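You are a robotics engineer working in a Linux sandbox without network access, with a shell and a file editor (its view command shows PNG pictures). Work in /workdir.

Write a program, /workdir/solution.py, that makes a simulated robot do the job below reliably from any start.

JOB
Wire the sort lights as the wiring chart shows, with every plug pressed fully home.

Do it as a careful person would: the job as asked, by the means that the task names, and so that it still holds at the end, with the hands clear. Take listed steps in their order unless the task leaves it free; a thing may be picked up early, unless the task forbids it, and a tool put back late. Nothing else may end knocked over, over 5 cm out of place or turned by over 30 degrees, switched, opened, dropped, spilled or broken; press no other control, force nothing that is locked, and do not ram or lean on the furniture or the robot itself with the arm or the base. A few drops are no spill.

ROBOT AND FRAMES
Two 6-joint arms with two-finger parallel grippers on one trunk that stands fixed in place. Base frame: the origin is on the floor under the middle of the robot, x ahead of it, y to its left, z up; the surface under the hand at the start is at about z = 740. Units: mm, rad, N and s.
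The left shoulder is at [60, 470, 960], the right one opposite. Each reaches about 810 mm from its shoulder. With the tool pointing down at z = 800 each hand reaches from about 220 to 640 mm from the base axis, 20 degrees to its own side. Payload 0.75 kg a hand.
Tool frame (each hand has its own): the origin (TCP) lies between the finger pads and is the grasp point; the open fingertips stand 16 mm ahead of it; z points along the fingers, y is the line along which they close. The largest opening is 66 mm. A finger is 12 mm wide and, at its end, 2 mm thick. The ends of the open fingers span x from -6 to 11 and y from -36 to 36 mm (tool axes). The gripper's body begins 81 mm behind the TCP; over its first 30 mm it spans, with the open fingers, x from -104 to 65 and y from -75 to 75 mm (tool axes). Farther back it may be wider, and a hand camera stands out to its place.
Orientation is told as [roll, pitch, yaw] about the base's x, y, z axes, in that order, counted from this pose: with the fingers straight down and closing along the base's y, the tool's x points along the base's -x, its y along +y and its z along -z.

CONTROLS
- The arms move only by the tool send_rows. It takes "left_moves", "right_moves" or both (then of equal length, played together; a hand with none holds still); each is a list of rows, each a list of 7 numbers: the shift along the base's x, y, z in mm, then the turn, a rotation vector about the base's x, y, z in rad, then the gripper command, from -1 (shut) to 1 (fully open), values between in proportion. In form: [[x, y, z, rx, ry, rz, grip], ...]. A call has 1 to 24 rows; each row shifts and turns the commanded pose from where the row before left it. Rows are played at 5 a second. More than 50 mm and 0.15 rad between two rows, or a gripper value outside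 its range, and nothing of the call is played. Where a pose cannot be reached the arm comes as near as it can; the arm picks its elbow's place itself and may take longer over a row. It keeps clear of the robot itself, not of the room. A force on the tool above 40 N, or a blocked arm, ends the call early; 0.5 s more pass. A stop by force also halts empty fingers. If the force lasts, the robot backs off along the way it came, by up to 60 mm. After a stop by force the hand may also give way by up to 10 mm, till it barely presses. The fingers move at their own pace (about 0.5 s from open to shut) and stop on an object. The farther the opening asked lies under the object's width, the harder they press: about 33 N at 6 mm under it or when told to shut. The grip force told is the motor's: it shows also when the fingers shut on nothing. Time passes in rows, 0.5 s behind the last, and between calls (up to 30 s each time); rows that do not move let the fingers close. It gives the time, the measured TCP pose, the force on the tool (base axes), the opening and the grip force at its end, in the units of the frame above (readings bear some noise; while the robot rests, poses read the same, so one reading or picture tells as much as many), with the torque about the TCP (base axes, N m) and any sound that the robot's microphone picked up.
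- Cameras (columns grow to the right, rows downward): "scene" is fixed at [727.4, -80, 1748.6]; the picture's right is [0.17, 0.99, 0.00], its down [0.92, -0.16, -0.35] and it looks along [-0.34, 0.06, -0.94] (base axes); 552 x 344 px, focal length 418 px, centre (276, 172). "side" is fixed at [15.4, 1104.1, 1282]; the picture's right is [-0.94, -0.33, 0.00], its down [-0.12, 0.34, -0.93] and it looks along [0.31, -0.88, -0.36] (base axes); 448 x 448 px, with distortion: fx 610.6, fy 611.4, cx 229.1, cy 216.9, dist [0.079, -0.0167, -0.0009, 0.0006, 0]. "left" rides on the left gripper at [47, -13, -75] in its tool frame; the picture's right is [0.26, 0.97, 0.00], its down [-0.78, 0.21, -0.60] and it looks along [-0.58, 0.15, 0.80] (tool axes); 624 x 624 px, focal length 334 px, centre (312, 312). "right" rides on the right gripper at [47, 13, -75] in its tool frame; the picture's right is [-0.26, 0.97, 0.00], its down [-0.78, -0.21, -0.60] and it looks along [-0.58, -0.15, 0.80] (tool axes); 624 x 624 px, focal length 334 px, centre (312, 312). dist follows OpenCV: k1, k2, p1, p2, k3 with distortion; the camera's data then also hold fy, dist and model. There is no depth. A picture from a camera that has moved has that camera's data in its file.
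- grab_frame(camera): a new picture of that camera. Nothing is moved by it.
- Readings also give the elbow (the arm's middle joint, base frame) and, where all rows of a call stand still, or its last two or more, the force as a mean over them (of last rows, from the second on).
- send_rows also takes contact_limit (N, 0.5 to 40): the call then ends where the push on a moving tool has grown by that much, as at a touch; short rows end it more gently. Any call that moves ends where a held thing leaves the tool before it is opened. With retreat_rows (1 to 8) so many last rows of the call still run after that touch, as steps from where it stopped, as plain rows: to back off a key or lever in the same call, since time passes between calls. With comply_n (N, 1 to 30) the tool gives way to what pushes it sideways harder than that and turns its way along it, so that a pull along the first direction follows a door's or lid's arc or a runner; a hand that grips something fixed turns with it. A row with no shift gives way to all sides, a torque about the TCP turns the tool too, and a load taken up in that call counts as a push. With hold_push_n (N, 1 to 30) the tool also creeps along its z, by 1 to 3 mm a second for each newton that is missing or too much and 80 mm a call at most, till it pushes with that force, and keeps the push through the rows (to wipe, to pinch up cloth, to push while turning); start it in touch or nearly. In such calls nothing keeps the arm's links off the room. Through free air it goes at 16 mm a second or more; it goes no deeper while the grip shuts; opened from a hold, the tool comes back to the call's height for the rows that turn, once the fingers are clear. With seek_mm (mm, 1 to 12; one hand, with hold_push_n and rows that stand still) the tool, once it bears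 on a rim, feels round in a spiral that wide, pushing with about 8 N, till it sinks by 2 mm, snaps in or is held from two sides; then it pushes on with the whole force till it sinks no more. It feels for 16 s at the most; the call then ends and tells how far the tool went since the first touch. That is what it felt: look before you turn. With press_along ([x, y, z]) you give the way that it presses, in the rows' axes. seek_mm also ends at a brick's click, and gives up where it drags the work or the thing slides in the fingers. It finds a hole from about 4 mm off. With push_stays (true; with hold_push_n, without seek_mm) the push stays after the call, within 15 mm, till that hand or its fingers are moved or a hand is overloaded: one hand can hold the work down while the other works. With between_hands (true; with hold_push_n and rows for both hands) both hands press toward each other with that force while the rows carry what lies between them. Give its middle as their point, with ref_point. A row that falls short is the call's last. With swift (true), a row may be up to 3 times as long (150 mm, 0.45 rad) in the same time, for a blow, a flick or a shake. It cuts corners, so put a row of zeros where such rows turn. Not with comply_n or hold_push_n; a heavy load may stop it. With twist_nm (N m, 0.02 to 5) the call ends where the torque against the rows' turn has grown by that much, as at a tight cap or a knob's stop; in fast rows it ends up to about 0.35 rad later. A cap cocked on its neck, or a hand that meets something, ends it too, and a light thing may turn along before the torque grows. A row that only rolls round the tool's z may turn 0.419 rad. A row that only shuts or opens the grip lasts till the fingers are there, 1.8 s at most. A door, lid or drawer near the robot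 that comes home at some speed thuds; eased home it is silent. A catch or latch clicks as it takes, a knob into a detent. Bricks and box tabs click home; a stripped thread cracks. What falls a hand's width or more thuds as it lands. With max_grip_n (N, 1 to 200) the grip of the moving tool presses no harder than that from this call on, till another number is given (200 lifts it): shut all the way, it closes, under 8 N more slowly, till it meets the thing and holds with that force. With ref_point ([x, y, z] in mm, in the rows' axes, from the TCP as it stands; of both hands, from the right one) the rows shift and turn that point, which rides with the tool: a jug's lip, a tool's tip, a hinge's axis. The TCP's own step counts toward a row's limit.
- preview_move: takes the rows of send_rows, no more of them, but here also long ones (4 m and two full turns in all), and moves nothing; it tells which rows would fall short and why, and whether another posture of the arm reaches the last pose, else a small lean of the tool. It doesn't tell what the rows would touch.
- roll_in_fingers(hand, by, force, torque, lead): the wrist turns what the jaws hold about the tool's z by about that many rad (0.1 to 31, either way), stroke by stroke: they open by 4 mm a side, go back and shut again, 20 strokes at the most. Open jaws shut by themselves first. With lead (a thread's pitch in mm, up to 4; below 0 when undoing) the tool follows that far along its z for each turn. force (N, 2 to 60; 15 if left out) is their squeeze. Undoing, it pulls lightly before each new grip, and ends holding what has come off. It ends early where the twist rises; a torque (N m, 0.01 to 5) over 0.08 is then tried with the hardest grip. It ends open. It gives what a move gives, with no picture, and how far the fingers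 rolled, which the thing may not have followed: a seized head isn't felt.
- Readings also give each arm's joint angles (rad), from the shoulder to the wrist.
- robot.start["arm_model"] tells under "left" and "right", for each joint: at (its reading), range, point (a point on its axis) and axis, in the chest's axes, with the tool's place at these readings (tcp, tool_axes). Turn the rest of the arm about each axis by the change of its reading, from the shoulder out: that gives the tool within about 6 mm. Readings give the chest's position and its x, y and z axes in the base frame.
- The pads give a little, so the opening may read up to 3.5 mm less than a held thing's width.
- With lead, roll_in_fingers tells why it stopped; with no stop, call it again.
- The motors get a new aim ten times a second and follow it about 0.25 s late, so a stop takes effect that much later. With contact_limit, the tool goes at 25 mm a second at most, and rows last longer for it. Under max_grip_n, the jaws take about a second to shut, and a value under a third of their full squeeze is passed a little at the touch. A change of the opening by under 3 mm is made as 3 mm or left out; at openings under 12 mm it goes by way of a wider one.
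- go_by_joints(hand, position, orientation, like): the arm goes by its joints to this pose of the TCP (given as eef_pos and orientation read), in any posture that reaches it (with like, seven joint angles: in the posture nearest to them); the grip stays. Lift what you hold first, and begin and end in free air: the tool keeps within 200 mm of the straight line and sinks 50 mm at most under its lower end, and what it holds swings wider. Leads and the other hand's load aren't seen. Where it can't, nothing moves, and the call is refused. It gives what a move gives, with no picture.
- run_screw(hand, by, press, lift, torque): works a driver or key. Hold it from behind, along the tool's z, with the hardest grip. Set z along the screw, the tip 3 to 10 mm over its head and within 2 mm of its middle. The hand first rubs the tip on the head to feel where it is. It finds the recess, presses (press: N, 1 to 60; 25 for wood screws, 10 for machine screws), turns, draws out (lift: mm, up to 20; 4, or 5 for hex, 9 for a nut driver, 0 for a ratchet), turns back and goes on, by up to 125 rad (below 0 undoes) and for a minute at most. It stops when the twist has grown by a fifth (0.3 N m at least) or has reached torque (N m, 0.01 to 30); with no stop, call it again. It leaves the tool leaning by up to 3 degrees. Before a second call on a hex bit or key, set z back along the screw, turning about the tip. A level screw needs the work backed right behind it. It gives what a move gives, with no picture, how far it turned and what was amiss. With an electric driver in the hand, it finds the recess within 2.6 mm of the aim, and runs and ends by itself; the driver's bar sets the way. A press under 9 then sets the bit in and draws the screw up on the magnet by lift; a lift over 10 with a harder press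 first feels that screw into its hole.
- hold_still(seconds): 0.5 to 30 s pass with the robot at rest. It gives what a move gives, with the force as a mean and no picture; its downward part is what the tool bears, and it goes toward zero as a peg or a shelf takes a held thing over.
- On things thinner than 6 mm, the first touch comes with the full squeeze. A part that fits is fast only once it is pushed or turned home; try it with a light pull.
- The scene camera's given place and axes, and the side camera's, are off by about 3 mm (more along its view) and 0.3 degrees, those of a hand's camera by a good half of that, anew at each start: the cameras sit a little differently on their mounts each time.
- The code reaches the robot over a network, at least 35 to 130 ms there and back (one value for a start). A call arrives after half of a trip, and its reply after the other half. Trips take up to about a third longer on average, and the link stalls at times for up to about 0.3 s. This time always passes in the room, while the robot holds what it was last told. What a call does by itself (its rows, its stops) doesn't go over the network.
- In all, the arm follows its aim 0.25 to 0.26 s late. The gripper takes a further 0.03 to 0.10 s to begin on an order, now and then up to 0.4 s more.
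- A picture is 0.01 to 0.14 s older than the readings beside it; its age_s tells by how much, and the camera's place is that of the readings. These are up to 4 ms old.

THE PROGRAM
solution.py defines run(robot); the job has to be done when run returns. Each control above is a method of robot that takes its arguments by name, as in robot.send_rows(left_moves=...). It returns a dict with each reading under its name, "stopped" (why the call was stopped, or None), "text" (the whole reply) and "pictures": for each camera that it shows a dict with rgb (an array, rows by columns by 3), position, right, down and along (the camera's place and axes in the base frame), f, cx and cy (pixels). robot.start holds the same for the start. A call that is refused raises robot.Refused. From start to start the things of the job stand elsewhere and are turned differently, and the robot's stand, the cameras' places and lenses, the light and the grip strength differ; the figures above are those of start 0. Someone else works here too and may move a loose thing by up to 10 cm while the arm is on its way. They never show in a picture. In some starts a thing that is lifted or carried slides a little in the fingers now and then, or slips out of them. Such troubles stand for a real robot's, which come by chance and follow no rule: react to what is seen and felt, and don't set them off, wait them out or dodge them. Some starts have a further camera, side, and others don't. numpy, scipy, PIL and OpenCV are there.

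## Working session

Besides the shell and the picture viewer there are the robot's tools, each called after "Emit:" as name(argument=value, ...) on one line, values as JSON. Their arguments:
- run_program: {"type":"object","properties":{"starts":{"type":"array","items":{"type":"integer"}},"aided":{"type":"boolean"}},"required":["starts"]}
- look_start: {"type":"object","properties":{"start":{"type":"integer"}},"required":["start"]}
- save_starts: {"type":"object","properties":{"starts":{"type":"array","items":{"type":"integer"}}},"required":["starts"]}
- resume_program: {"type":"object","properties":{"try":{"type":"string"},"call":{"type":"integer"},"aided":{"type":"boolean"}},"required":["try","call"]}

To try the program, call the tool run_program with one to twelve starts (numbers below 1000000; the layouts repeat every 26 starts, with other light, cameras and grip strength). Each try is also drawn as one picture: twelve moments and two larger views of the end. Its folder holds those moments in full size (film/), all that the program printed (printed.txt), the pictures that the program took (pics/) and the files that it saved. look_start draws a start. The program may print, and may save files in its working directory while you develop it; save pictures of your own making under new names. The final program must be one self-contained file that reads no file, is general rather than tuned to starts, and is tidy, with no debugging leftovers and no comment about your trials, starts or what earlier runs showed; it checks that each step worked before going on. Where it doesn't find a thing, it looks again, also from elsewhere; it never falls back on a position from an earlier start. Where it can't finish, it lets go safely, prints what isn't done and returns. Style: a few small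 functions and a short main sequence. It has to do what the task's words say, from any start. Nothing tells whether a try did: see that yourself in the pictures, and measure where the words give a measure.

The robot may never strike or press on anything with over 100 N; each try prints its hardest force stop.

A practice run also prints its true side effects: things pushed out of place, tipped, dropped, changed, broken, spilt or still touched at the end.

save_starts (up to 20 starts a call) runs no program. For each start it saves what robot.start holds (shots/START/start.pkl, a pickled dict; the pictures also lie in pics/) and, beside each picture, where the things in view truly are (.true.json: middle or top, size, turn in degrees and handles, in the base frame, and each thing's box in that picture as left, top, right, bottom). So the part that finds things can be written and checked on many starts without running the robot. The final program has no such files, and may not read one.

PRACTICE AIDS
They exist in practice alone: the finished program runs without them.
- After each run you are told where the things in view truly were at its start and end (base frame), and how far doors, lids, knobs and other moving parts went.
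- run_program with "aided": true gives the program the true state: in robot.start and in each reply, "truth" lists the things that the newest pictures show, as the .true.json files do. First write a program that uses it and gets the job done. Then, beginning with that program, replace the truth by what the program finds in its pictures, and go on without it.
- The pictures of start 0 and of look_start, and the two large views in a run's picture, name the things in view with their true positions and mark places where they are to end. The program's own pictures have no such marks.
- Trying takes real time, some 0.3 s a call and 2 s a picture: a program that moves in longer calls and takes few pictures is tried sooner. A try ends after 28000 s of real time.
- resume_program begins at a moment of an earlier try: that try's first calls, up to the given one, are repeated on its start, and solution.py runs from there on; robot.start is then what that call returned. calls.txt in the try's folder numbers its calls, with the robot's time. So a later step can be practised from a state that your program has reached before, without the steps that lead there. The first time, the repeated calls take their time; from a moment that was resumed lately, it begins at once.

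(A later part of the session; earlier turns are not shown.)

View /workdir/dev/a.png

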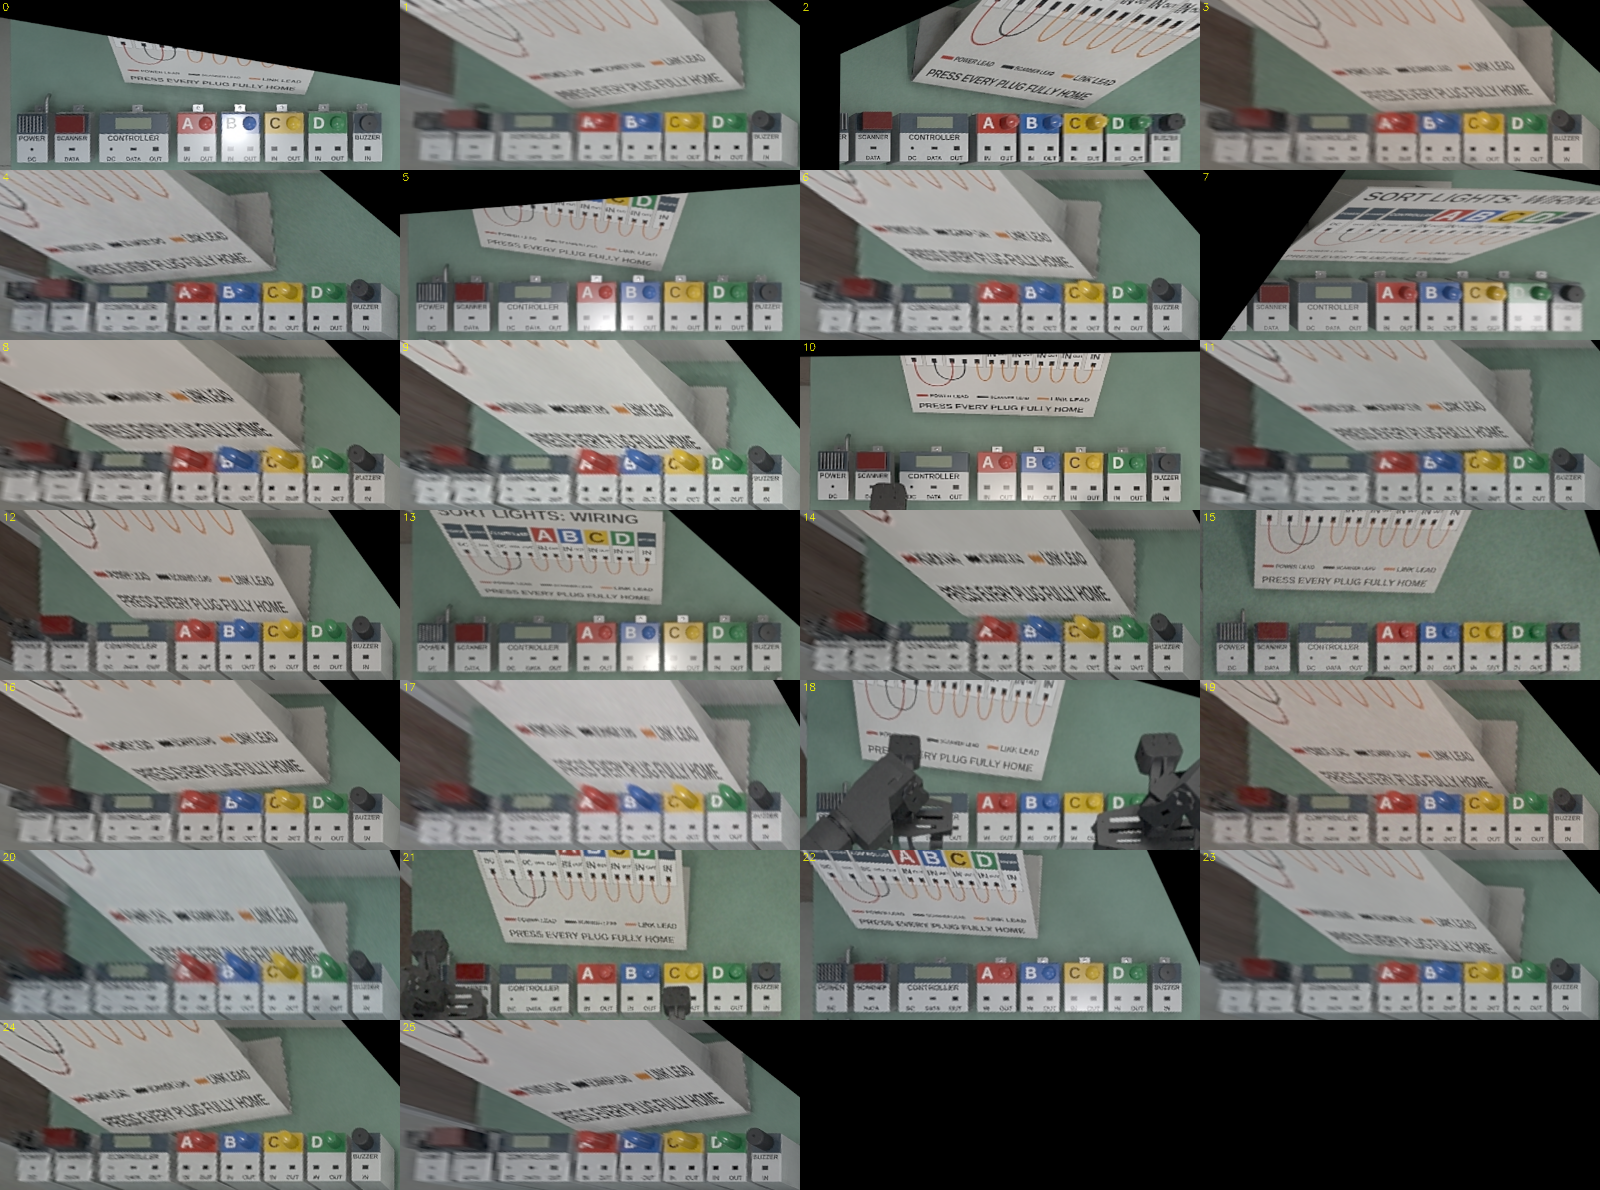

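Emit:
run_program(starts=[17,18,19,20,21,22,23,24,51,33])

```text
start 17: the program ran to its end; ended at 993 s after 876 calls; force stops 0; side effects: none; picture: runs/027_start17/film.png
truly, at the start (base frame, mm): power lead middle [359.0, 152.0, 743.0]; power plug middle [461.0, 176.0, 746.0], turned -91.0 degrees; power plug middle [462.0, 125.0, 746.0], turned -94.0 degrees; scanner lead middle [338.0, -95.0, 743.0]; scanner plug middle [439.0, -53.0, 746.0], turned -75.0 degrees; scanner plug middle [438.0, -103.0, 746.0], turned -78.0 degrees; link lead middle [344.0, 328.0, 743.0]; link plug middle [451.0, 319.0, 747.0], turned -108.0 degrees; link plug middle [434.0, 270.0, 747.0], turned -108.0 degrees; link lead middle [337.0, 49.0, 743.0]; link plug middle [441.0, 66.0, 747.0], turned -93.0 degrees; link plug middle [441.0, 22.0, 747.0], turned -96.0 degrees; link lead middle [360.0, -180.0, 743.0]; link plug middle [464.0, -165.0, 747.0], turned -96.0 degrees; link plug middle [463.0, -214.0, 747.0], turned -98.0 degrees; link lead middle [349.0, -325.0, 743.0]
truly, at the end (base frame, mm): power lead middle [547.0, 209.0, 839.0]; power plug middle [555.0, 143.0, 796.0], turned 87.0 degrees; power plug middle [555.0, 320.0, 796.0], turned 90.0 degrees; scanner lead middle [556.0, 121.0, 817.0]; scanner plug middle [555.0, 94.0, 797.0], turned 90.0 degrees; scanner plug middle [555.0, 230.0, 797.0], turned -90.0 degrees; link lead middle [549.0, -43.0, 816.0]; link plug middle [555.0, -28.0, 794.0], turned 89.0 degrees; link plug middle [555.0, 42.0, 794.0], turned 90.0 degrees; link lead middle [573.0, -109.0, 888.0]; link plug middle [555.0, -126.0, 794.0], turned -90.0 degrees; link plug middle [555.0, -72.0, 794.0], turned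 90.0 degrees; link lead middle [604.0, -166.0, 836.0]; link plug middle [555.0, -223.0, 794.0], turned 90.0 degrees; link plug middle [555.0, -171.0, 794.0], turned 90.0 degrees; link lead middle [603.0, -263.0, 842.0]
SCANNER DATA - CONTROLLER DATA: this hand cannot bring the plug to its socket as it holds it
pressing in CONTROLLER DATA: stopped in row 1 (left hand): the held thing left the tool; the commanded pose is now the measured one
All leads are wired, and their plugs pressed home.

start 18: the program ran to its end; ended at 1262 s after 1145 calls; force stops 0; side effects: none; picture: runs/027_start18/film.png
truly, at the start (base frame, mm): power lead middle [285.0, 255.0, 745.0]; power plug middle [391.0, 270.0, 746.0], turned -97.0 degrees; power plug middle [382.0, 219.0, 746.0], turned -97.0 degrees; scanner lead middle [286.0, -65.0, 745.0]; scanner plug middle [363.0, 9.0, 746.0], turned -57.0 degrees; scanner plug middle [387.0, -39.0, 747.0], turned -61.0 degrees; link lead middle [288.0, 396.0, 743.0]; link plug middle [396.0, 391.0, 747.0], turned -107.0 degrees; link plug middle [381.0, 341.0, 747.0], turned -107.0 degrees; link lead middle [288.0, 182.0, 745.0]; link plug middle [391.0, 154.0, 747.0], turned -117.0 degrees; link plug middle [368.0, 108.0, 747.0], turned -120.0 degrees; link lead middle [320.0, -100.0, 743.0]; link plug middle [427.0, -98.0, 747.0], turned -102.0 degrees; link plug middle [416.0, -149.0, 747.0], turned -100.0 degrees; link lead middle [323.0, -202.0, 743.0]
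truly, at the end (base frame, mm): power lead middle [524.0, 280.0, 866.0]; power plug middle [505.0, 370.0, 796.0], turned 89.0 degrees; power plug middle [505.0, 192.0, 796.0], turned 90.0 degrees; scanner lead middle [487.0, 194.0, 796.0]; scanner plug middle [505.0, 142.0, 797.0], turned 90.0 degrees; scanner plug middle [505.0, 280.0, 796.0], turned -91.0 degrees; link lead middle [555.0, 67.0, 871.0]; link plug middle [505.0, 22.0, 794.0], turned 90.0 degrees; link plug middle [505.0, 92.0, 794.0], turned 90.0 degrees; link lead middle [509.0, -83.0, 814.0]; link plug middle [505.0, -22.0, 794.0], turned 90.0 degrees; link plug middle [504.0, -76.0, 794.0], turned 90.0 degrees; link lead middle [556.0, -124.0, 810.0]; link plug middle [505.0, -174.0, 794.0], turned 90.0 degrees; link plug middle [505.0, -121.0, 794.0], turned 90.0 degrees; link lead middle [552.0, -212.0, 839.0]
SCANNER DATA - CONTROLLER DATA: this hand cannot bring the plug to its socket as it holds it
SCANNER DATA - CONTROLLER DATA: this hand cannot bring the plug to its socket as it holds it
POWER DC - CONTROLLER DC: the arm has not arrived
POWER DC - CONTROLLER DC: the arm has not arrived
POWER DC - CONTROLLER DC: the arm has not arrived
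POWER DC - CONTROLLER DC: the arm has not arrived
POWER DC - CONTROLLER DC: the arm has not arrived
POWER DC - CONTROLLER DC: the arm has not arrived
POWER DC - CONTROLLER DC: the arm has not arrived
POWER DC - CONTROLLER DC: the fingers do not hold the plug
POWER DC - CONTROLLER DC: the arm has not arrived
POWER DC - CONTROLLER DC: the arm has not arrived
POWER DC - CONTROLLER DC: the arm has not arrived
All leads are wired, and their plugs pressed home.

start 19: the program ran to its end; ended at 1166 s after 994 calls; force stops 1, the hardest at 43 N; side effects: none; picture: runs/027_start19/film.png
truly, at the start (base frame, mm): power lead middle [356.0, 210.0, 743.0]; power plug middle [440.0, 275.0, 746.0], turned -66.0 degrees; power plug middle [461.0, 227.0, 746.0], turned -66.0 degrees; scanner lead middle [372.0, 35.0, 744.0]; scanner plug middle [473.0, 62.0, 746.0], turned -88.0 degrees; scanner plug middle [475.0, 10.0, 746.0], turned -91.0 degrees; link lead middle [330.0, 368.0, 743.0]; link plug middle [436.0, 380.0, 747.0], turned -97.0 degrees; link plug middle [430.0, 329.0, 747.0], turned -97.0 degrees; link lead middle [347.0, 101.0, 745.0]; link plug middle [429.0, 177.0, 747.0], turned -60.0 degrees; link plug middle [445.0, 130.0, 747.0], turned -58.0 degrees; link lead middle [373.0, -76.0, 743.0]; link plug middle [480.0, -71.0, 747.0], turned -101.0 degrees; link plug middle [470.0, -122.0, 747.0], turned -101.0 degrees; link lead middle [292.0, -237.0, 743.0]
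truly, at the end (base frame, mm): power lead middle [567.0, 304.0, 821.0]; power plug middle [554.0, 243.0, 797.0], turned 90.0 degrees; power plug middle [556.0, 420.0, 797.0], turned 90.0 degrees; scanner lead middle [535.0, 230.0, 811.0]; scanner plug middle [555.0, 330.0, 797.0], turned 90.0 degrees; scanner plug middle [555.0, 192.0, 797.0], turned 89.0 degrees; link lead middle [537.0, 98.0, 801.0]; link plug middle [555.0, 72.0, 794.0], turned 91.0 degrees; link plug middle [555.0, 142.0, 794.0], turned -90.0 degrees; link lead middle [547.0, -49.0, 817.0]; link plug middle [555.0, -26.0, 794.0], turned 91.0 degrees; link plug middle [555.0, 28.0, 794.0], turned 90.0 degrees; link lead middle [586.0, -49.0, 834.0]; link plug middle [555.0, -124.0, 794.0], turned 91.0 degrees; link plug middle [555.0, -71.0, 794.0], turned 90.0 degrees; link lead middle [608.0, -201.0, 851.0]
A OUT - B IN: the arm has not arrived
SCANNER DATA - CONTROLLER DATA: stopped in row 3 (left hand): the force on the tool passed its limit at 43 N (the readings are from after the stop); the commanded pose is now the measured one
SCANNER DATA - CONTROLLER DATA: this hand cannot bring the plug to its socket as it holds it
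SCANNER DATA - CONTROLLER DATA: this hand cannot bring the plug to its socket as it holds it
SCANNER DATA - CONTROLLER DATA: this hand cannot bring the plug to its socket as it holds it
SCANNER DATA - CONTROLLER DATA: this hand cannot bring the plug to its socket as it holds it
SCANNER DATA - CONTROLLER DATA: this hand cannot bring the plug to its socket as it holds it
SCANNER DATA - CONTROLLER DATA: this hand cannot bring the plug to its socket as it holds it
All leads are wired, and their plugs pressed home.

start 20: the program ran to its end; ended at 986 s after 864 calls; force stops 0; side effects: none; picture: runs/027_start20/film.png
truly, at the start (base frame, mm): power lead middle [361.0, 229.0, 743.0]; power plug middle [462.0, 199.0, 746.0], turned -120.0 degrees; power plug middle [436.0, 155.0, 746.0], turned -120.0 degrees; scanner lead middle [364.0, -104.0, 743.0]; scanner plug middle [460.0, -61.0, 746.0], turned -80.0 degrees; scanner plug middle [469.0, -112.0, 746.0], turned -80.0 degrees; link lead middle [345.0, 323.0, 743.0]; link plug middle [449.0, 352.0, 747.0], turned -88.0 degrees; link plug middle [451.0, 300.0, 747.0], turned -88.0 degrees; link lead middle [323.0, 29.0, 743.0]; link plug middle [427.0, 59.0, 747.0], turned -88.0 degrees; link plug middle [429.0, 7.0, 747.0], turned -88.0 degrees; link lead middle [354.0, -198.0, 743.0]; link plug middle [460.0, -178.0, 747.0], turned -93.0 degrees; link plug middle [457.0, -230.0, 747.0], turned -93.0 degrees; link lead middle [298.0, -330.0, 743.0]
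truly, at the end (base frame, mm): power lead middle [560.0, 205.0, 814.0]; power plug middle [555.0, 142.0, 796.0], turned 89.0 degrees; power plug middle [555.0, 320.0, 796.0], turned -2.0 degrees; scanner lead middle [538.0, 126.0, 808.0]; scanner plug middle [555.0, 92.0, 797.0], turned -90.0 degrees; scanner plug middle [555.0, 229.0, 797.0], turned -90.0 degrees; link lead middle [550.0, -38.0, 819.0]; link plug middle [555.0, -28.0, 794.0], turned 89.0 degrees; link plug middle [555.0, 42.0, 794.0], turned 89.0 degrees; link lead middle [540.0, -83.0, 796.0]; link plug middle [555.0, -126.0, 794.0], turned -90.0 degrees; link plug middle [555.0, -72.0, 794.0], turned 90.0 degrees; link lead middle [604.0, -168.0, 835.0]; link plug middle [555.0, -224.0, 794.0], turned 90.0 degrees; link plug middle [555.0, -171.0, 794.0], turned 90.0 degrees; link lead middle [598.0, -267.0, 862.0]
A OUT - B IN: this hand cannot bring the plug to its socket as it holds it
A OUT - B IN: this hand cannot bring the plug to its socket as it holds it
SCANNER DATA - CONTROLLER DATA: this hand cannot bring the plug to its socket as it holds it
All leads are wired, and their plugs pressed home.

start 21: the program ran to its end; ended at 940 s after 815 calls; force stops 0; side effects: none; picture: runs/027_start21/film.png
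truly, at the start (base frame, mm): power lead middle [325.0, 317.0, 743.0]; power plug middle [417.0, 367.0, 746.0], turned -76.0 degrees; power plug middle [430.0, 317.0, 746.0], turned -76.0 degrees; scanner lead middle [337.0, 122.0, 743.0]; scanner plug middle [430.0, 171.0, 746.0], turned -77.0 degrees; scanner plug middle [442.0, 120.0, 746.0], turned -77.0 degrees; link lead middle [367.0, 495.0, 743.0]; link plug middle [474.0, 504.0, 747.0], turned -99.0 degrees; link plug middle [466.0, 453.0, 747.0], turned -99.0 degrees; link lead middle [340.0, 236.0, 743.0]; link plug middle [440.0, 277.0, 747.0], turned -81.0 degrees; link plug middle [448.0, 225.0, 747.0], turned -81.0 degrees; link lead middle [257.0, 18.0, 743.0]; link plug middle [347.0, 76.0, 747.0], turned -71.0 degrees; link plug middle [364.0, 27.0, 747.0], turned -71.0 degrees; link lead middle [339.0, -76.0, 743.0]
truly, at the end (base frame, mm): power lead middle [559.0, 427.0, 861.0]; power plug middle [555.0, 342.0, 796.0], turned 88.0 degrees; power plug middle [555.0, 519.0, 796.0], turned 88.0 degrees; scanner lead middle [560.0, 357.0, 873.0]; scanner plug middle [555.0, 293.0, 797.0], turned 89.0 degrees; scanner plug middle [555.0, 430.0, 797.0], turned 89.0 degrees; link lead middle [602.0, 221.0, 874.0]; link plug middle [555.0, 172.0, 794.0], turned 90.0 degrees; link plug middle [555.0, 242.0, 794.0], turned 90.0 degrees; link lead middle [566.0, 76.0, 824.0]; link plug middle [555.0, 74.0, 794.0], turned 90.0 degrees; link plug middle [555.0, 128.0, 794.0], turned -90.0 degrees; link lead middle [597.0, -17.0, 878.0]; link plug middle [555.0, -24.0, 794.0], turned 90.0 degrees; link plug middle [555.0, 30.0, 794.0], turned 90.0 degrees; link lead middle [603.0, -93.0, 867.0]
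A OUT - B IN: the arm has not arrived
CONTROLLER OUT - A IN: this hand cannot bring the plug to its socket as it holds it
All leads are wired, and their plugs pressed home.

start 22: the program ran to its end; ended at 1195 s after 1078 calls; force stops 0; side effects: none; picture: runs/027_start22/film.png
truly, at the start (base frame, mm): power lead middle [341.0, 213.0, 744.0]; power plug middle [411.0, 293.0, 746.0], turned -55.0 degrees; power plug middle [440.0, 251.0, 746.0], turned -55.0 degrees; scanner lead middle [318.0, 90.0, 743.0]; scanner plug middle [420.0, 64.0, 746.0], turned -119.0 degrees; scanner plug middle [394.0, 18.0, 746.0], turned -119.0 degrees; link lead middle [380.0, 427.0, 743.0]; link plug middle [484.0, 455.0, 747.0], turned -89.0 degrees; link plug middle [485.0, 403.0, 747.0], turned -89.0 degrees; link lead middle [324.0, 170.0, 744.0]; link plug middle [432.0, 173.0, 747.0], turned -102.0 degrees; link plug middle [420.0, 122.0, 747.0], turned -102.0 degrees; link lead middle [370.0, -103.0, 743.0]; link plug middle [472.0, -68.0, 747.0], turned -84.0 degrees; link plug middle [477.0, -119.0, 747.0], turned -84.0 degrees; link lead middle [288.0, -162.0, 743.0]
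truly, at the end (base frame, mm): power lead middle [553.0, 312.0, 825.0]; power plug middle [555.0, 242.0, 796.0], turned 89.0 degrees; power plug middle [555.0, 420.0, 796.0], turned 87.0 degrees; scanner lead middle [540.0, 233.0, 804.0]; scanner plug middle [555.0, 192.0, 797.0], turned 90.0 degrees; scanner plug middle [555.0, 330.0, 797.0], turned -90.0 degrees; link lead middle [567.0, 76.0, 821.0]; link plug middle [555.0, 72.0, 794.0], turned 90.0 degrees; link plug middle [555.0, 142.0, 794.0], turned -89.0 degrees; link lead middle [528.0, 28.0, 801.0]; link plug middle [555.0, -26.0, 794.0], turned 91.0 degrees; link plug middle [555.0, 28.0, 794.0], turned 91.0 degrees; link lead middle [586.0, -50.0, 837.0]; link plug middle [555.0, -124.0, 794.0], turned 90.0 degrees; link plug middle [555.0, -71.0, 794.0], turned 90.0 degrees; link lead middle [528.0, -163.0, 797.0]
C OUT - D IN: the plug is not where it was seen
C OUT - D IN: this hand cannot bring the plug to its socket as it holds it
C OUT - D IN: this hand cannot bring the plug to its socket as it holds it
A OUT - B IN: this hand cannot bring the plug to its socket as it holds it
All leads are wired, and their plugs pressed home.

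start 23: the program ran to its end; ended at 1258 s after 1074 calls; force stops 0; side effects: none; picture: runs/027_start23/film.png
truly, at the start (base frame, mm): power lead middle [289.0, 302.0, 743.0]; power plug middle [391.0, 329.0, 746.0], turned -89.0 degrees; power plug middle [392.0, 277.0, 746.0], turned -89.0 degrees; scanner lead middle [272.0, 35.0, 743.0]; scanner plug middle [350.0, 106.0, 746.0], turned -62.0 degrees; scanner plug middle [375.0, 60.0, 746.0], turned -62.0 degrees; link lead middle [302.0, 406.0, 743.0]; link plug middle [403.0, 441.0, 747.0], turned -85.0 degrees; link plug middle [408.0, 390.0, 747.0], turned -85.0 degrees; link lead middle [289.0, 164.0, 743.0]; link plug middle [371.0, 234.0, 747.0], turned -63.0 degrees; link plug middle [394.0, 187.0, 747.0], turned -63.0 degrees; link lead middle [278.0, -72.0, 744.0]; link plug middle [373.0, -9.0, 747.0], turned -67.0 degrees; link plug middle [376.0, -56.0, 747.0], turned -61.0 degrees; link lead middle [283.0, -132.0, 744.0]
truly, at the end (base frame, mm): power lead middle [496.0, 368.0, 831.0]; power plug middle [505.0, 292.0, 796.0], turned 89.0 degrees; power plug middle [505.0, 470.0, 796.0], turned 89.0 degrees; scanner lead middle [531.0, 311.0, 873.0]; scanner plug middle [505.0, 380.0, 797.0], turned 89.0 degrees; scanner plug middle [505.0, 243.0, 797.0], turned 90.0 degrees; link lead middle [521.0, 106.0, 846.0]; link plug middle [505.0, 192.0, 794.0], turned 90.0 degrees; link plug middle [505.0, 123.0, 794.0], turned 90.0 degrees; link lead middle [507.0, 13.0, 818.0]; link plug middle [505.0, 24.0, 794.0], turned 90.0 degrees; link plug middle [505.0, 78.0, 794.0], turned -90.0 degrees; link lead middle [490.0, -28.0, 796.0]; link plug middle [505.0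, -74.0, 794.0], turned -90.0 degrees; link plug middle [505.0, -20.0, 794.0], turned 90.0 degrees; link lead middle [500.0, -119.0, 821.0]
B OUT - C IN: this hand cannot bring the plug to its socket as it holds it
C OUT - D IN: the arm has not arrived
C OUT - D IN: the arm has not arrived
C OUT - D IN: the arm has not arrived
C OUT - D IN: the arm has not arrived
C OUT - D IN: the arm has not arrived
C OUT - D IN: the arm has not arrived
C OUT - D IN: the arm has not arrived
C OUT - D IN: the arm has not arrived
C OUT - D IN: the arm has not arrived
C OUT - D IN: the arm has not arrived
C OUT - D IN: the arm has not arrived
C OUT - D IN: the arm has not arrived
C OUT - D IN: the arm has not arrived
C OUT - D IN: the arm has not arrived
C OUT - D IN: the arm has not arrived
C OUT - D IN: the arm has not arrived
C OUT - D IN: the arm has not arrived
C OUT - D IN: the arm has not arrived
C OUT - D IN: the arm has not arrived
C OUT - D IN: the arm has not arrived
All leads are wired, and their plugs pressed home.

start 24: the program ran to its end; ended at 951 s after 837 calls; force stops 0; side effects: none; picture: runs/027_start24/film.png
truly, at the start (base frame, mm): power lead middle [328.0, 265.0, 743.0]; power plug middle [427.0, 298.0, 746.0], turned -85.0 degrees; power plug middle [431.0, 247.0, 746.0], turned -85.0 degrees; scanner lead middle [343.0, 63.0, 743.0]; scanner plug middle [447.0, 76.0, 746.0], turned -97.0 degrees; scanner plug middle [441.0, 24.0, 746.0], turned -97.0 degrees; link lead middle [341.0, 421.0, 743.0]; link plug middle [448.0, 433.0, 747.0], turned -97.0 degrees; link plug middle [441.0, 382.0, 747.0], turned -97.0 degrees; link lead middle [341.0, 156.0, 743.0]; link plug middle [447.0, 175.0, 747.0], turned -94.0 degrees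; link plug middle [444.0, 123.0, 747.0], turned -94.0 degrees; link lead middle [315.0, -28.0, 743.0]; link plug middle [421.0, -44.0, 747.0], turned -112.0 degrees; link plug middle [402.0, -92.0, 747.0], turned -112.0 degrees; link lead middle [315.0, -203.0, 743.0]
truly, at the end (base frame, mm): power lead middle [550.0, 306.0, 816.0]; power plug middle [554.0, 243.0, 797.0], turned 92.0 degrees; power plug middle [555.0, 420.0, 796.0], turned -1.0 degrees; scanner lead middle [587.0, 266.0, 856.0]; scanner plug middle [555.0, 193.0, 797.0], turned 90.0 degrees; scanner plug middle [555.0, 330.0, 797.0], turned -90.0 degrees; link lead middle [533.0, 66.0, 805.0]; link plug middle [555.0, 142.0, 794.0], turned 90.0 degrees; link plug middle [555.0, 73.0, 794.0], turned 90.0 degrees; link lead middle [547.0, -46.0, 815.0]; link plug middle [555.0, -26.0, 794.0], turned 90.0 degrees; link plug middle [555.0, 28.0, 794.0], turned 89.0 degrees; link lead middle [593.0, -55.0, 842.0]; link plug middle [555.0, -124.0, 794.0], turned 91.0 degrees; link plug middle [555.0, -70.0, 794.0], turned 90.0 degrees; link lead middle [592.0, -151.0, 841.0]
A OUT - B IN: this hand cannot bring the plug to its socket as it holds it
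CONTROLLER OUT - A IN: this hand cannot bring the plug to its socket as it holds it
CONTROLLER OUT - A IN: this hand cannot bring the plug to its socket as it holds it
pressing in SCANNER DATA: stopped in row 1 (left hand): the held thing left the tool; the commanded pose is now the measured one
All leads are wired, and their plugs pressed home.

start 51: the program ran to its end; ended at 1090 s after 942 calls; force stops 0; side effects: none; picture: runs/027_start51/film.png
truly, at the start (base frame, mm): power lead middle [321.0, 164.0, 743.0]; power plug middle [425.0, 196.0, 746.0], turned -81.0 degrees; power plug middle [420.0, 152.0, 746.0], turned -82.0 degrees; scanner lead middle [356.0, -106.0, 743.0]; scanner plug middle [450.0, -58.0, 746.0], turned -78.0 degrees; scanner plug middle [461.0, -109.0, 746.0], turned -77.0 degrees; link lead middle [338.0, 353.0, 743.0]; link plug middle [445.0, 343.0, 747.0], turned -109.0 degrees; link plug middle [428.0, 294.0, 747.0], turned -109.0 degrees; link lead middle [370.0, 81.0, 743.0]; link plug middle [478.0, 90.0, 747.0], turned -96.0 degrees; link plug middle [468.0, 40.0, 747.0], turned -102.0 degrees; link lead middle [375.0, -211.0, 743.0]; link plug middle [475.0, -174.0, 747.0], turned -84.0 degrees; link plug middle [481.0, -225.0, 747.0], turned -84.0 degrees; link lead middle [305.0, -279.0, 743.0]
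truly, at the end (base frame, mm): power lead middle [545.0, 214.0, 812.0]; power plug middle [555.0, 142.0, 796.0], turned 90.0 degrees; power plug middle [555.0, 320.0, 796.0], turned -2.0 degrees; scanner lead middle [542.0, 125.0, 811.0]; scanner plug middle [555.0, 230.0, 797.0], turned 88.0 degrees; scanner plug middle [555.0, 92.0, 797.0], turned 89.0 degrees; link lead middle [545.0, -36.0, 817.0]; link plug middle [555.0, -28.0, 794.0], turned 90.0 degrees; link plug middle [555.0, 42.0, 794.0], turned 90.0 degrees; link lead middle [599.0, -70.0, 855.0]; link plug middle [555.0, -126.0, 794.0], turned 90.0 degrees; link plug middle [555.0, -73.0, 794.0], turned 90.0 degrees; link lead middle [603.0, -212.0, 873.0]; link plug middle [555.0, -224.0, 794.0], turned 89.0 degrees; link plug middle [555.0, -170.0, 794.0], turned 90.0 degrees; link lead middle [609.0, -288.0, 853.0]
A OUT - B IN: this hand cannot bring the plug to its socket as it holds it
A OUT - B IN: this hand cannot bring the plug to its socket as it holds it
CONTROLLER OUT - A IN: this hand cannot bring the plug to its socket as it holds it
CONTROLLER OUT - A IN: this hand cannot bring the plug to its socket as it holds it
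SCANNER DATA - CONTROLLER DATA: this hand cannot bring the plug to its socket as it holds it
SCANNER DATA - CONTROLLER DATA: this hand cannot bring the plug to its socket as it holds it
POWER DC - CONTROLLER DC: this hand cannot bring the plug to its socket as it holds it
All leads are wired, and their plugs pressed home.

start 33: the program ran to its end; ended at 1243 s after 1096 calls; force stops 0; side effects: none; picture: runs/027_start33/film.png
truly, at the start (base frame, mm): power lead middle [327.0, 93.0, 743.0]; power plug middle [385.0, 161.0, 746.0], turned -69.0 degrees; power plug middle [442.0, 128.0, 746.0], turned -64.0 degrees; scanner lead middle [297.0, -39.0, 743.0]; scanner plug middle [398.0, -12.0, 746.0], turned -89.0 degrees; scanner plug middle [399.0, -64.0, 746.0], turned -89.0 degrees; link lead middle [293.0, 311.0, 743.0]; link plug middle [400.0, 301.0, 747.0], turned -109.0 degrees; link plug middle [383.0, 252.0, 747.0], turned -109.0 degrees; link lead middle [347.0, 89.0, 747.0]; link plug middle [457.0, 84.0, 748.0], turned -106.0 degrees; link plug middle [437.0, 32.0, 747.0], turned -104.0 degrees; link lead middle [327.0, -156.0, 743.0]; link plug middle [432.0, -132.0, 747.0], turned -91.0 degrees; link plug middle [431.0, -184.0, 747.0], turned -91.0 degrees; link lead middle [282.0, -237.0, 743.0]
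truly, at the end (base frame, mm): power lead middle [559.0, 218.0, 853.0]; power plug middle [555.0, 142.0, 796.0], turned 89.0 degrees; power plug middle [555.0, 320.0, 796.0], turned 88.0 degrees; scanner lead middle [541.0, 136.0, 807.0]; scanner plug middle [555.0, 92.0, 797.0], turned 90.0 degrees; scanner plug middle [555.0, 230.0, 797.0], turned -91.0 degrees; link lead middle [540.0, 27.0, 796.0]; link plug middle [555.0, -29.0, 794.0], turned -90.0 degrees; link plug middle [555.0, 42.0, 794.0], turned 90.0 degrees; link lead middle [539.0, -101.0, 810.0]; link plug middle [555.0, -126.0, 794.0], turned 90.0 degrees; link plug middle [555.0, -72.0, 794.0], turned 91.0 degrees; link lead middle [604.0, -212.0, 872.0]; link plug middle [555.0, -224.0, 794.0], turned 91.0 degrees; link plug middle [555.0, -170.0, 794.0], turned 90.0 degrees; link lead middle [560.0, -242.0, 846.0]
A OUT - B IN: this hand cannot bring the plug to its socket as it holds it
CONTROLLER OUT - A IN: this hand cannot bring the plug to its socket as it holds it
CONTROLLER OUT - A IN: the arm has not arrived
CONTROLLER OUT - A IN: the arm has not arrived
CONTROLLER OUT - A IN: the arm has not arrived
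CONTROLLER OUT - A IN: the arm has not arrived
CONTROLLER OUT - A IN: the arm has not arrived
CONTROLLER OUT - A IN: the arm has not arrived
CONTROLLER OUT - A IN: this hand cannot bring the plug to its socket as it holds it
All leads are wired, and their plugs pressed home.
```

```bash
cd /workdir && python3 dev/p.py 027 18,19,21,23,33 | cut -c1-150; grep -a -n -B14 "TROUBLE the arm has not" runs/027_start23/log.txt | head -48 | cut -c1-200
```

```text
== 027_start18
 ref
c535 SCANNER DATA/CT DATA l60 k74 0.82 (358,9,747) (42,-1,-3) op16.8 LAY(395,-17)(0,-0,0) !this hand cannot bring the
c601 SCANNER DATA l72 k81 0.76 (341,119,748) (172,-0,88) op12.0 LAY(310,272)(180,25,147) !this hand cannot bring the
c737 POWER DC/CT DC l56 k94 0.69 (353,210,747) (51,1,0) !the arm has not arrived
c753 POWER DC/CT DC l56 k96 0.68 (375,204,748) (38,4,-0) !the arm has not arrived
c767 POWER DC/CT DC l64 k98 0.71 (360,209,747) (48,-3,0) !the arm has not arrived
c781 POWER DC/CT DC l64 k100 0.72 (379,206,749) (38,8,1) !the arm has not arrived
c795 POWER DC/CT DC l48 k102 0.68 (379,204,748) (38,5,0) !the arm has not arrived
c809 POWER DC/CT DC l56 k104 0.64 (387,209,748) (37,5,1) !the arm has not arrived
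c823 POWER DC/CT DC l72 k106 0.60 (386,205,749) (38,4,1) !the arm has not arrived
c837 POWER DC/CT DC l64 k126 0.46 (331,164,745) (47,-2,-2) op2.4 !the fingers do not hold th
c891 POWER DC/CT DC l56 k135 0.73 (370,212,749) (47,1,-1) !the arm has not arrived
c921 POWER DC/CT DC l72 k137 0.71 (370,211,749) (46,2,-1) !the arm has not arrived
c935 POWER DC/CT DC l64 k139 0.71 (393,203,747) (34,3,0) !the arm has not arrived
== 027_start19
c368 B IN r56 k51 0.57 (360,-42,746) (140,-4,88) !the arm has not arrived
c529 SCANNER DATA/CT DATA l52 k69 0.73 (498,35,752) (-74,-14,-2) !stopped in row 3 (left han
c599 SCANNER DATA l68 k77 0.85 (436,72,755) (-165,13,109) op19.1 LAY(366,323)(180,0,0) !this hand cannot bring the
c621 SCANNER DATA l72 k79 0.59 (462,335,750) (112,1,-9) op12.0 LAY(366,323)(180,25,147) !this hand cannot bring the
c640 SCANNER DATA l56 k81 0.54 (382,313,748) (131,5,-17) op20.7 LAY(366,323)(180,-0,0) !this hand cannot bring the
c659 SCANNER DATA l56 k84 0.74 (428,302,752) (113,4,135) op20.5 LAY(366,323)(180,-0,0) !this hand cannot bring the
c680 SCANNER DATA l64 k86 0.82 (377,322,750) (135,-8,-6) op17.9 LAY(366,323)(180,0,0) !this hand cannot bring the
c699 SCANNER DATA l56 k88 0.57 (406,297,751) (123,10,-12) op20.7 LAY(366,323)(180,-0,0) !this hand cannot bring the
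== 027_start21
c398 A OUT l68 k62 0.83 (437,196,750) (135,5,0) !the arm has not arrived
c506 CT OUT l56 k76 0.79 (393,312,756) (167,21,23) op19.5 LAY(360,235)(180,-0,0) !this hand cannot bring the
== 027_start23
c78 C IN r76 k20 0.76 (393,-28,752) (-144,10,89) op12.8 LAY(305,-101)(-145,25,147) !this hand cannot bring the
c139 C OUT/D IN r60 k27 0.81 (367,-147,748) (-106,-4,0) !the arm has not arrived
c154 C OUT/D IN r56 k29 0.80 (392,-146,747) (-73,2,0) !the arm has not arrived
c168 C OUT/D IN r52 k31 0.85 (368,-151,748) (-107,-4,-0) !the arm has not arrived
c182 C OUT/D IN r64 k33 0.82 (392,-150,748) (-75,3,0) !the arm has not arrived
c196 C OUT/D IN r48 k35 0.76 (393,-151,747) (-75,2,-0) !the arm has not arrived
c210 C OUT/D IN r60 k37 0.82 (371,-156,749) (-108,-4,-1) !the arm has not arrived
c224 C OUT/D IN r56 k39 0.79 (393,-159,747) (-76,0,-0) !the arm has not arrived
c238 C OUT/D IN r60 k41 0.79 (371,-160,748) (-108,-4,-1) !the arm has not arrived
c252 C OUT/D IN r64 k43 0.82 (394,-163,747) (-76,0,-1) !the arm has not arrived
c266 C OUT/D IN r56 k45 0.77 (395,-163,747) (-76,1,-0) !the arm has not arrived
c280 C OUT/D IN r68 k47 0.81 (374,-163,748) (-108,-6,-2) !the arm has not arrived
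c294 C OUT/D IN r72 k49 0.79 (397,-166,748) (-76,1,-1) !the arm has not arrived
c308 C OUT/D IN r52 k51 0.84 (375,-162,747) (-108,-8,-1) !the arm has not arrived
c322 C OUT/D IN r52 k53 0.85 (375,-162,748) (-108,-8,-0) !the arm has not arrived
c336 C OUT/D IN r56 k55 0.79 (398,-173,747) (-78,1,-0) !the arm has not arrived
c350 C OUT/D IN r48 k57 0.84 (397,-173,748) (-78,2,-0) !the arm has not arrived
c364 C OUT/D IN r64 k59 0.82 (398,-175,748) (-76,2,-0) !the arm has not arrived
c378 C OUT/D IN r52 k61 0.82 (375,-169,747) (-109,-7,-0) !the arm has not arrived
c392 C OUT/D IN r56 k63 0.77 (398,-180,747) (-77,2,-1) !the arm has not arrived
c406 C OUT/D IN r72 k65 0.81 (398,-180,749) (-78,2,-0) !the arm has not arrived
== 027_start33
c384 B IN l96 k53 0.73 (460,5,748) (174,4,4) op15.8 LAY(356,-140)(145,30,0) !this hand cannot bring the
c537 A IN l72 k70 0.81 (375,57,748) (-157,-4,1) op15.8 LAY(386,-34)(145,30,0) !this hand cannot bring the
c562 A IN r76 k73 0.80 (385,-36,748) (-157,2,-2) !the arm has not arrived
c579 A IN r76 k75 0.85 (384,-37,747) (-156,1,-3) !the arm has not arrived
c593 A IN r80 k77 0.81 (384,-38,748) (-156,1,-2) !the arm has not arrived
c607 A IN r72 k79 0.87 (384,-38,748) (-156,1,-1) !the arm has not arrived
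c621 A IN r76 k81 0.85 (384,-38,748) (-156,-0,-1) !the arm has not arrived
c635 A IN r68 k83 0.84 (384,-38,748) (-156,2,-1) !the arm has not arrived OK
c701 A IN r104 k89 0.63 (453,-6,750) (-147,3,1) op15.8 LAY(388,-116)(180,-0,0) !this hand cannot bring the
203-  lying 0.79 747 [-72.   0.  -1.] 0.79 747 [-72.   0.  -1.] 0.74 750 [-73.  -4.  77.] 0.71 750 [-72.  -3.  77.]
204-PLAN ['C OUT', 'D IN'] right 60 [367.1 -147.9 746.7] [-105.9 -0.9 0.8] 0.85 0.32 [0.88 1.00 1.07 -0.13 1.55 -0.31] 4.04
205-jump right [377.0 -113.2 841.8] [0.90 0.95 0.85 -0.13 1.82 -0.35] [0.003 -0.001 0.002 -0.000 0.003 -0.005] 187.60
206-follow right 2 [374.5 -122.1 787.4] [0.89 1.00 0.96 -0.12 1.67 -0.33] [-0.002 -0.002 -0.004 0.002 0.009 -0.004] 188.60
207-  row 0 1 0.00 [0.000 0.000 0.000] [0.000 0.000 0.000]
208-  lying 0.81 748 [-106.   -4.    0.] 0.81 748 [-106.   -4.    0.] 0.61 748 [-106.   -4.   76.] 0.64 748 [-107.   -5.   76.]
209-KEEP 27 near
210-near 0.81 [366.9 -147.1 748.3] [-106.4 -3.7 0.5] was [367.1 -147.9 746.7] [-105.9 -0.9 0.8]
211-follow right 2 [373.3 -125.2 774.9] [0.89 1.05 0.91 -0.13 1.71 -0.32] [-0.002 -0.005 0.009 0.001 -0.004 -0.004] 190.10
212-follow right 2 [371.8 -130.5 766.6] [0.89 1.04 0.95 -0.14 1.67 -0.31] [0.002 0.002 -0.009 -0.002 0.007 0.002] 191.10
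213-  settle [1.20 2.38 4.00]
214-  settle [1.04 1.95 3.77]
215-  settle [0.66 1.66 3.18]
216-follow right 4 [369.9 -136.9 755.1] [0.89 1.04 1.00 -0.14 1.63 -0.31] [0.006 -0.015 -0.018 -0.006 0.017 0.011] 195.10
217:TROUBLE the arm has not arrived
--
224-  lying 0.80 747 [-106.   -0.   -2.] 0.82 747 [-106.   -1.   -2.] 0.78 749 [-106.   -1.   76.] 0.77 749 [-106.   -2.   76.]
225-PLAN ['C OUT', 'D IN'] right 56 [392.0 -146.9 746.9] [-73.8 -1.0 -1.2] 0.82 0.47 [0.96 0.97 1.17 -0.39 1.41 -0.68] 5.63
226-jump right [381.0 -108.9 839.8] [1.00 0.88 1.03 -0.37 1.64 -0.75] [-0.003 -0.003 0.003 0.005 0.005 -0.001] 202.20
227-follow right 2 [383.8 -118.8 786.0] [0.98 0.94 1.10 -0.38 1.51 -0.71] [-0.001 0.006 -0.010 0.002 0.006 -0.005] 203.20
228-  row 0 6 0.00 [0.000 0.000 0.000] [0.000 0.000 0.000]
229-  lying 0.80 747 [-73.   1.   0.] 0.80 747 [-73.   1.   0.] 0.66 749 [-74.  -5.  77.] 0.66 749 [-74.  -5.  77.]
230-KEEP 29 near
231-near 0.80 [391.8 -146.2 747.3] [-73.1 1.5 0.3] was [392.0 -146.9 746.9] [-73.8 -1.0 -1.2]
232-follow right 2 [385.3 -124.7 775.3] [0.97 0.92 1.17 -0.36 1.43 -0.71] [0.001 0.014 -0.011 0.001 0.006 -0.003] 204.90
233-follow right 2 [386.9 -129.9 766.8] [0.96 0.92 1.19 -0.37 1.40 -0.71] [0.005 0.001 -0.009 -0.000 0.009 -0.006] 205.90
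234-  settle [-2.07 4.33 3.93]
235-  settle [-1.76 3.97 3.12]
236-  settle [-1.56 3.57 3.11]
237-follow right 4 [388.8 -136.1 755.2] [0.95 0.93 1.21 -0.37 1.37 -0.70] [0.015 -0.026 -0.001 -0.004 0.009 -0.007] 209.80
238:TROUBLE the arm has not arrived
--
245-  lying 0.92 749 [-107.    6.   -1.] 0.91 749 [-107.    6.   -1.] 0.78 750 [-107.   -1.   75.] 0.76 750 [-107.    0.   75.]
246-PLAN ['C OUT', 'D IN'] right 52 [368.2 -150.0 748.5] [-106.6 5.6 -1.3] 0.92 0.45 [0.88 1.01 1.04 -0.13 1.59 -0.31] 7.84
247-jump right [378.9 -114.2 843.5] [0.90 0.98 0.80 -0.13 1.86 -0.35] [-0.000 -0.003 0.008 -0.000 -0.005 0.002] 216.90
248-follow right 2 [376.2 -123.4 789.3] [0.89 1.02 0.91 -0.13 1.71 -0.32] [0.001 -0.002 0.001 0.002 0.000 -0.008] 217.90
249-  row 0 1 0.00 [0.000 0.000 0.000] [0.000 0.000 0.000]
250-  lying 0.85 748 [-107.   -4.   -0.] 0.84 748 [-107.   -4.   -0.] 0.63 749 [-107.   -6.   75.] 0.61 748 [-107.   -5.   75.]
251-KEEP 31 near
252-near 0.85 [368.3 -150.6 748.1] [-107.2 -4.2 -0.2] was [368.2 -150.0 748.5] [-106.6 5.6 -1.3]
253-follow right 3 [374.1 -132.0 776.7] [0.87 0.92 1.12 -0.10 1.50 -0.31] [0.002 0.011 -0.007 0.001 0.011 0.001] 219.60
254-follow right 2 [372.7 -136.2 767.8] [0.87 0.92 1.15 -0.10 1.47 -0.31] [0.004 0.006 -0.017 -0.001 0.017 -0.001] 220.60
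255-  settle [-0.02 2.81 3.68]
256-  settle [-0.12 2.62 3.56]
257-  settle [-0.14 2.49 3.12]
258-follow right 4 [371.2 -141.2 755.5] [0.86 0.93 1.18 -0.10 1.43 -0.31] [0.007 -0.019 -0.013 -0.002 0.016 0.004] 224.50
259:TROUBLE the arm has not arrived
--
```

```bash
cd /workdir && sed -n 140,155p runs/027_start23/calls.txt | cut -c1-330; python3 dev/k.py -c 4 -s 400 027_start23 26-29; grep -a -n "KEEP 65 near" -A22 runs/027_start23/log.txt | cut -c1-170
```

```text
140 182.0 s go_by_joints
141 183.7 s go_by_joints
142 184.7 s send_rows
143 184.8 s grab_frame
144 187.6 s go_by_joints
145 188.6 s send_rows
146 188.7 s grab_frame
147 190.1 s send_rows
148 191.1 s send_rows
149 191.9 s send_rows
150 192.8 s send_rows
151 193.7 s send_rows
152 195.1 s send_rows
153 195.9 s send_rows
154 197.1 s send_rows
155 198.7 s go_by_joints
608:KEEP 65 near
609-near 0.81 [397.7 -179.7 748.8] [-77.5 2.2 -0.5] was [397.9 -180.0 747.8] [-77.7 1.3 -1.7]
610-follow right 3 [394.6 -165.7 778.4] [0.81 0.70 1.50 -0.18 1.08 -0.80] [0.003 -0.001 -0.002 0.001 0.006 -0.001] 476.80
611-follow right 2 [395.2 -168.4 768.8] [0.81 0.72 1.51 -0.19 1.06 -0.80] [0.001 -0.001 -0.002 -0.000 0.005 -0.003] 477.80
612-  settle [-0.63 1.39 4.10]
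613-  settle [-0.03 1.04 2.92]
614-  settle [0.12 1.07 2.67]
615-follow right 4 [395.9 -171.6 755.7] [0.80 0.74 1.52 -0.19 1.03 -0.79] [0.007 -0.026 -0.002 -0.001 0.021 -0.007] 481.70
616-TROUBLE the arm has not arrived
617-CHECK 420 step 483.70
618-jump right [356.3 -155.9 891.8] [0.87 0.48 1.47 -0.10 1.37 -0.61] [0.000 0.002 -0.001 -0.001 -0.000 0.000] 485.20
619-  row 161 183 0.13 [-0.222 -0.095 0.061] [0.015 0.032 0.025]
620-KEEP 66 look
621-look [355.8 -175.7 749.0] 0.94 ('l', 398, -182, -80, 1.06) ('l', 374, -171, -110, 1.05)
622-  lying 0.88 747 [-109.   -0.   -2.] 0.88 747 [-109.    1.   -2.] 0.81 751 [-108.    5.   75.] 0.80 750 [-109.    4.   75.]
623-  lying 0.83 747 [-77.   1.  -1.] 0.82 747 [-77.   1.  -1.] 0.78 749 [-77.   0.  77.] 0.77 750 [-78.  -1.  77.]
624-PLAN ['C OUT', 'D IN'] right 52 [374.9 -171.6 747.2] [-108.5 -0.3 -1.9] 0.88 0.49 [0.85 1.06 0.99 -0.16 1.69 -0.31] 15.85
625-jump right [388.4 -131.6 838.1] [0.87 1.06 0.71 -0.17 1.97 -0.36] [0.001 -0.001 0.004 -0.000 -0.002 -0.002] 489.00
626-follow right 2 [384.8 -142.1 784.9] [0.86 1.08 0.84 -0.16 1.82 -0.33] [-0.001 0.001 -0.005 0.003 0.009 -0.004] 490.00
627-  row 0 1 0.00 [0.000 0.000 0.000] [0.000 0.000 0.000]
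628-  lying 0.78 747 [-109.   -6.   -1.] 0.76 747 [-109.   -4.   -1.] 0.70 748 [-110.  -12.   75.] 0.61 748 [-110.  -10.   75.]
629-KEEP 67 near
630-near 0.78 [375.2 -171.8 746.6] [-109.4 -5.9 -1.2] was [374.9 -171.6 747.2] [-108.5 -0.3 -1.9]
```

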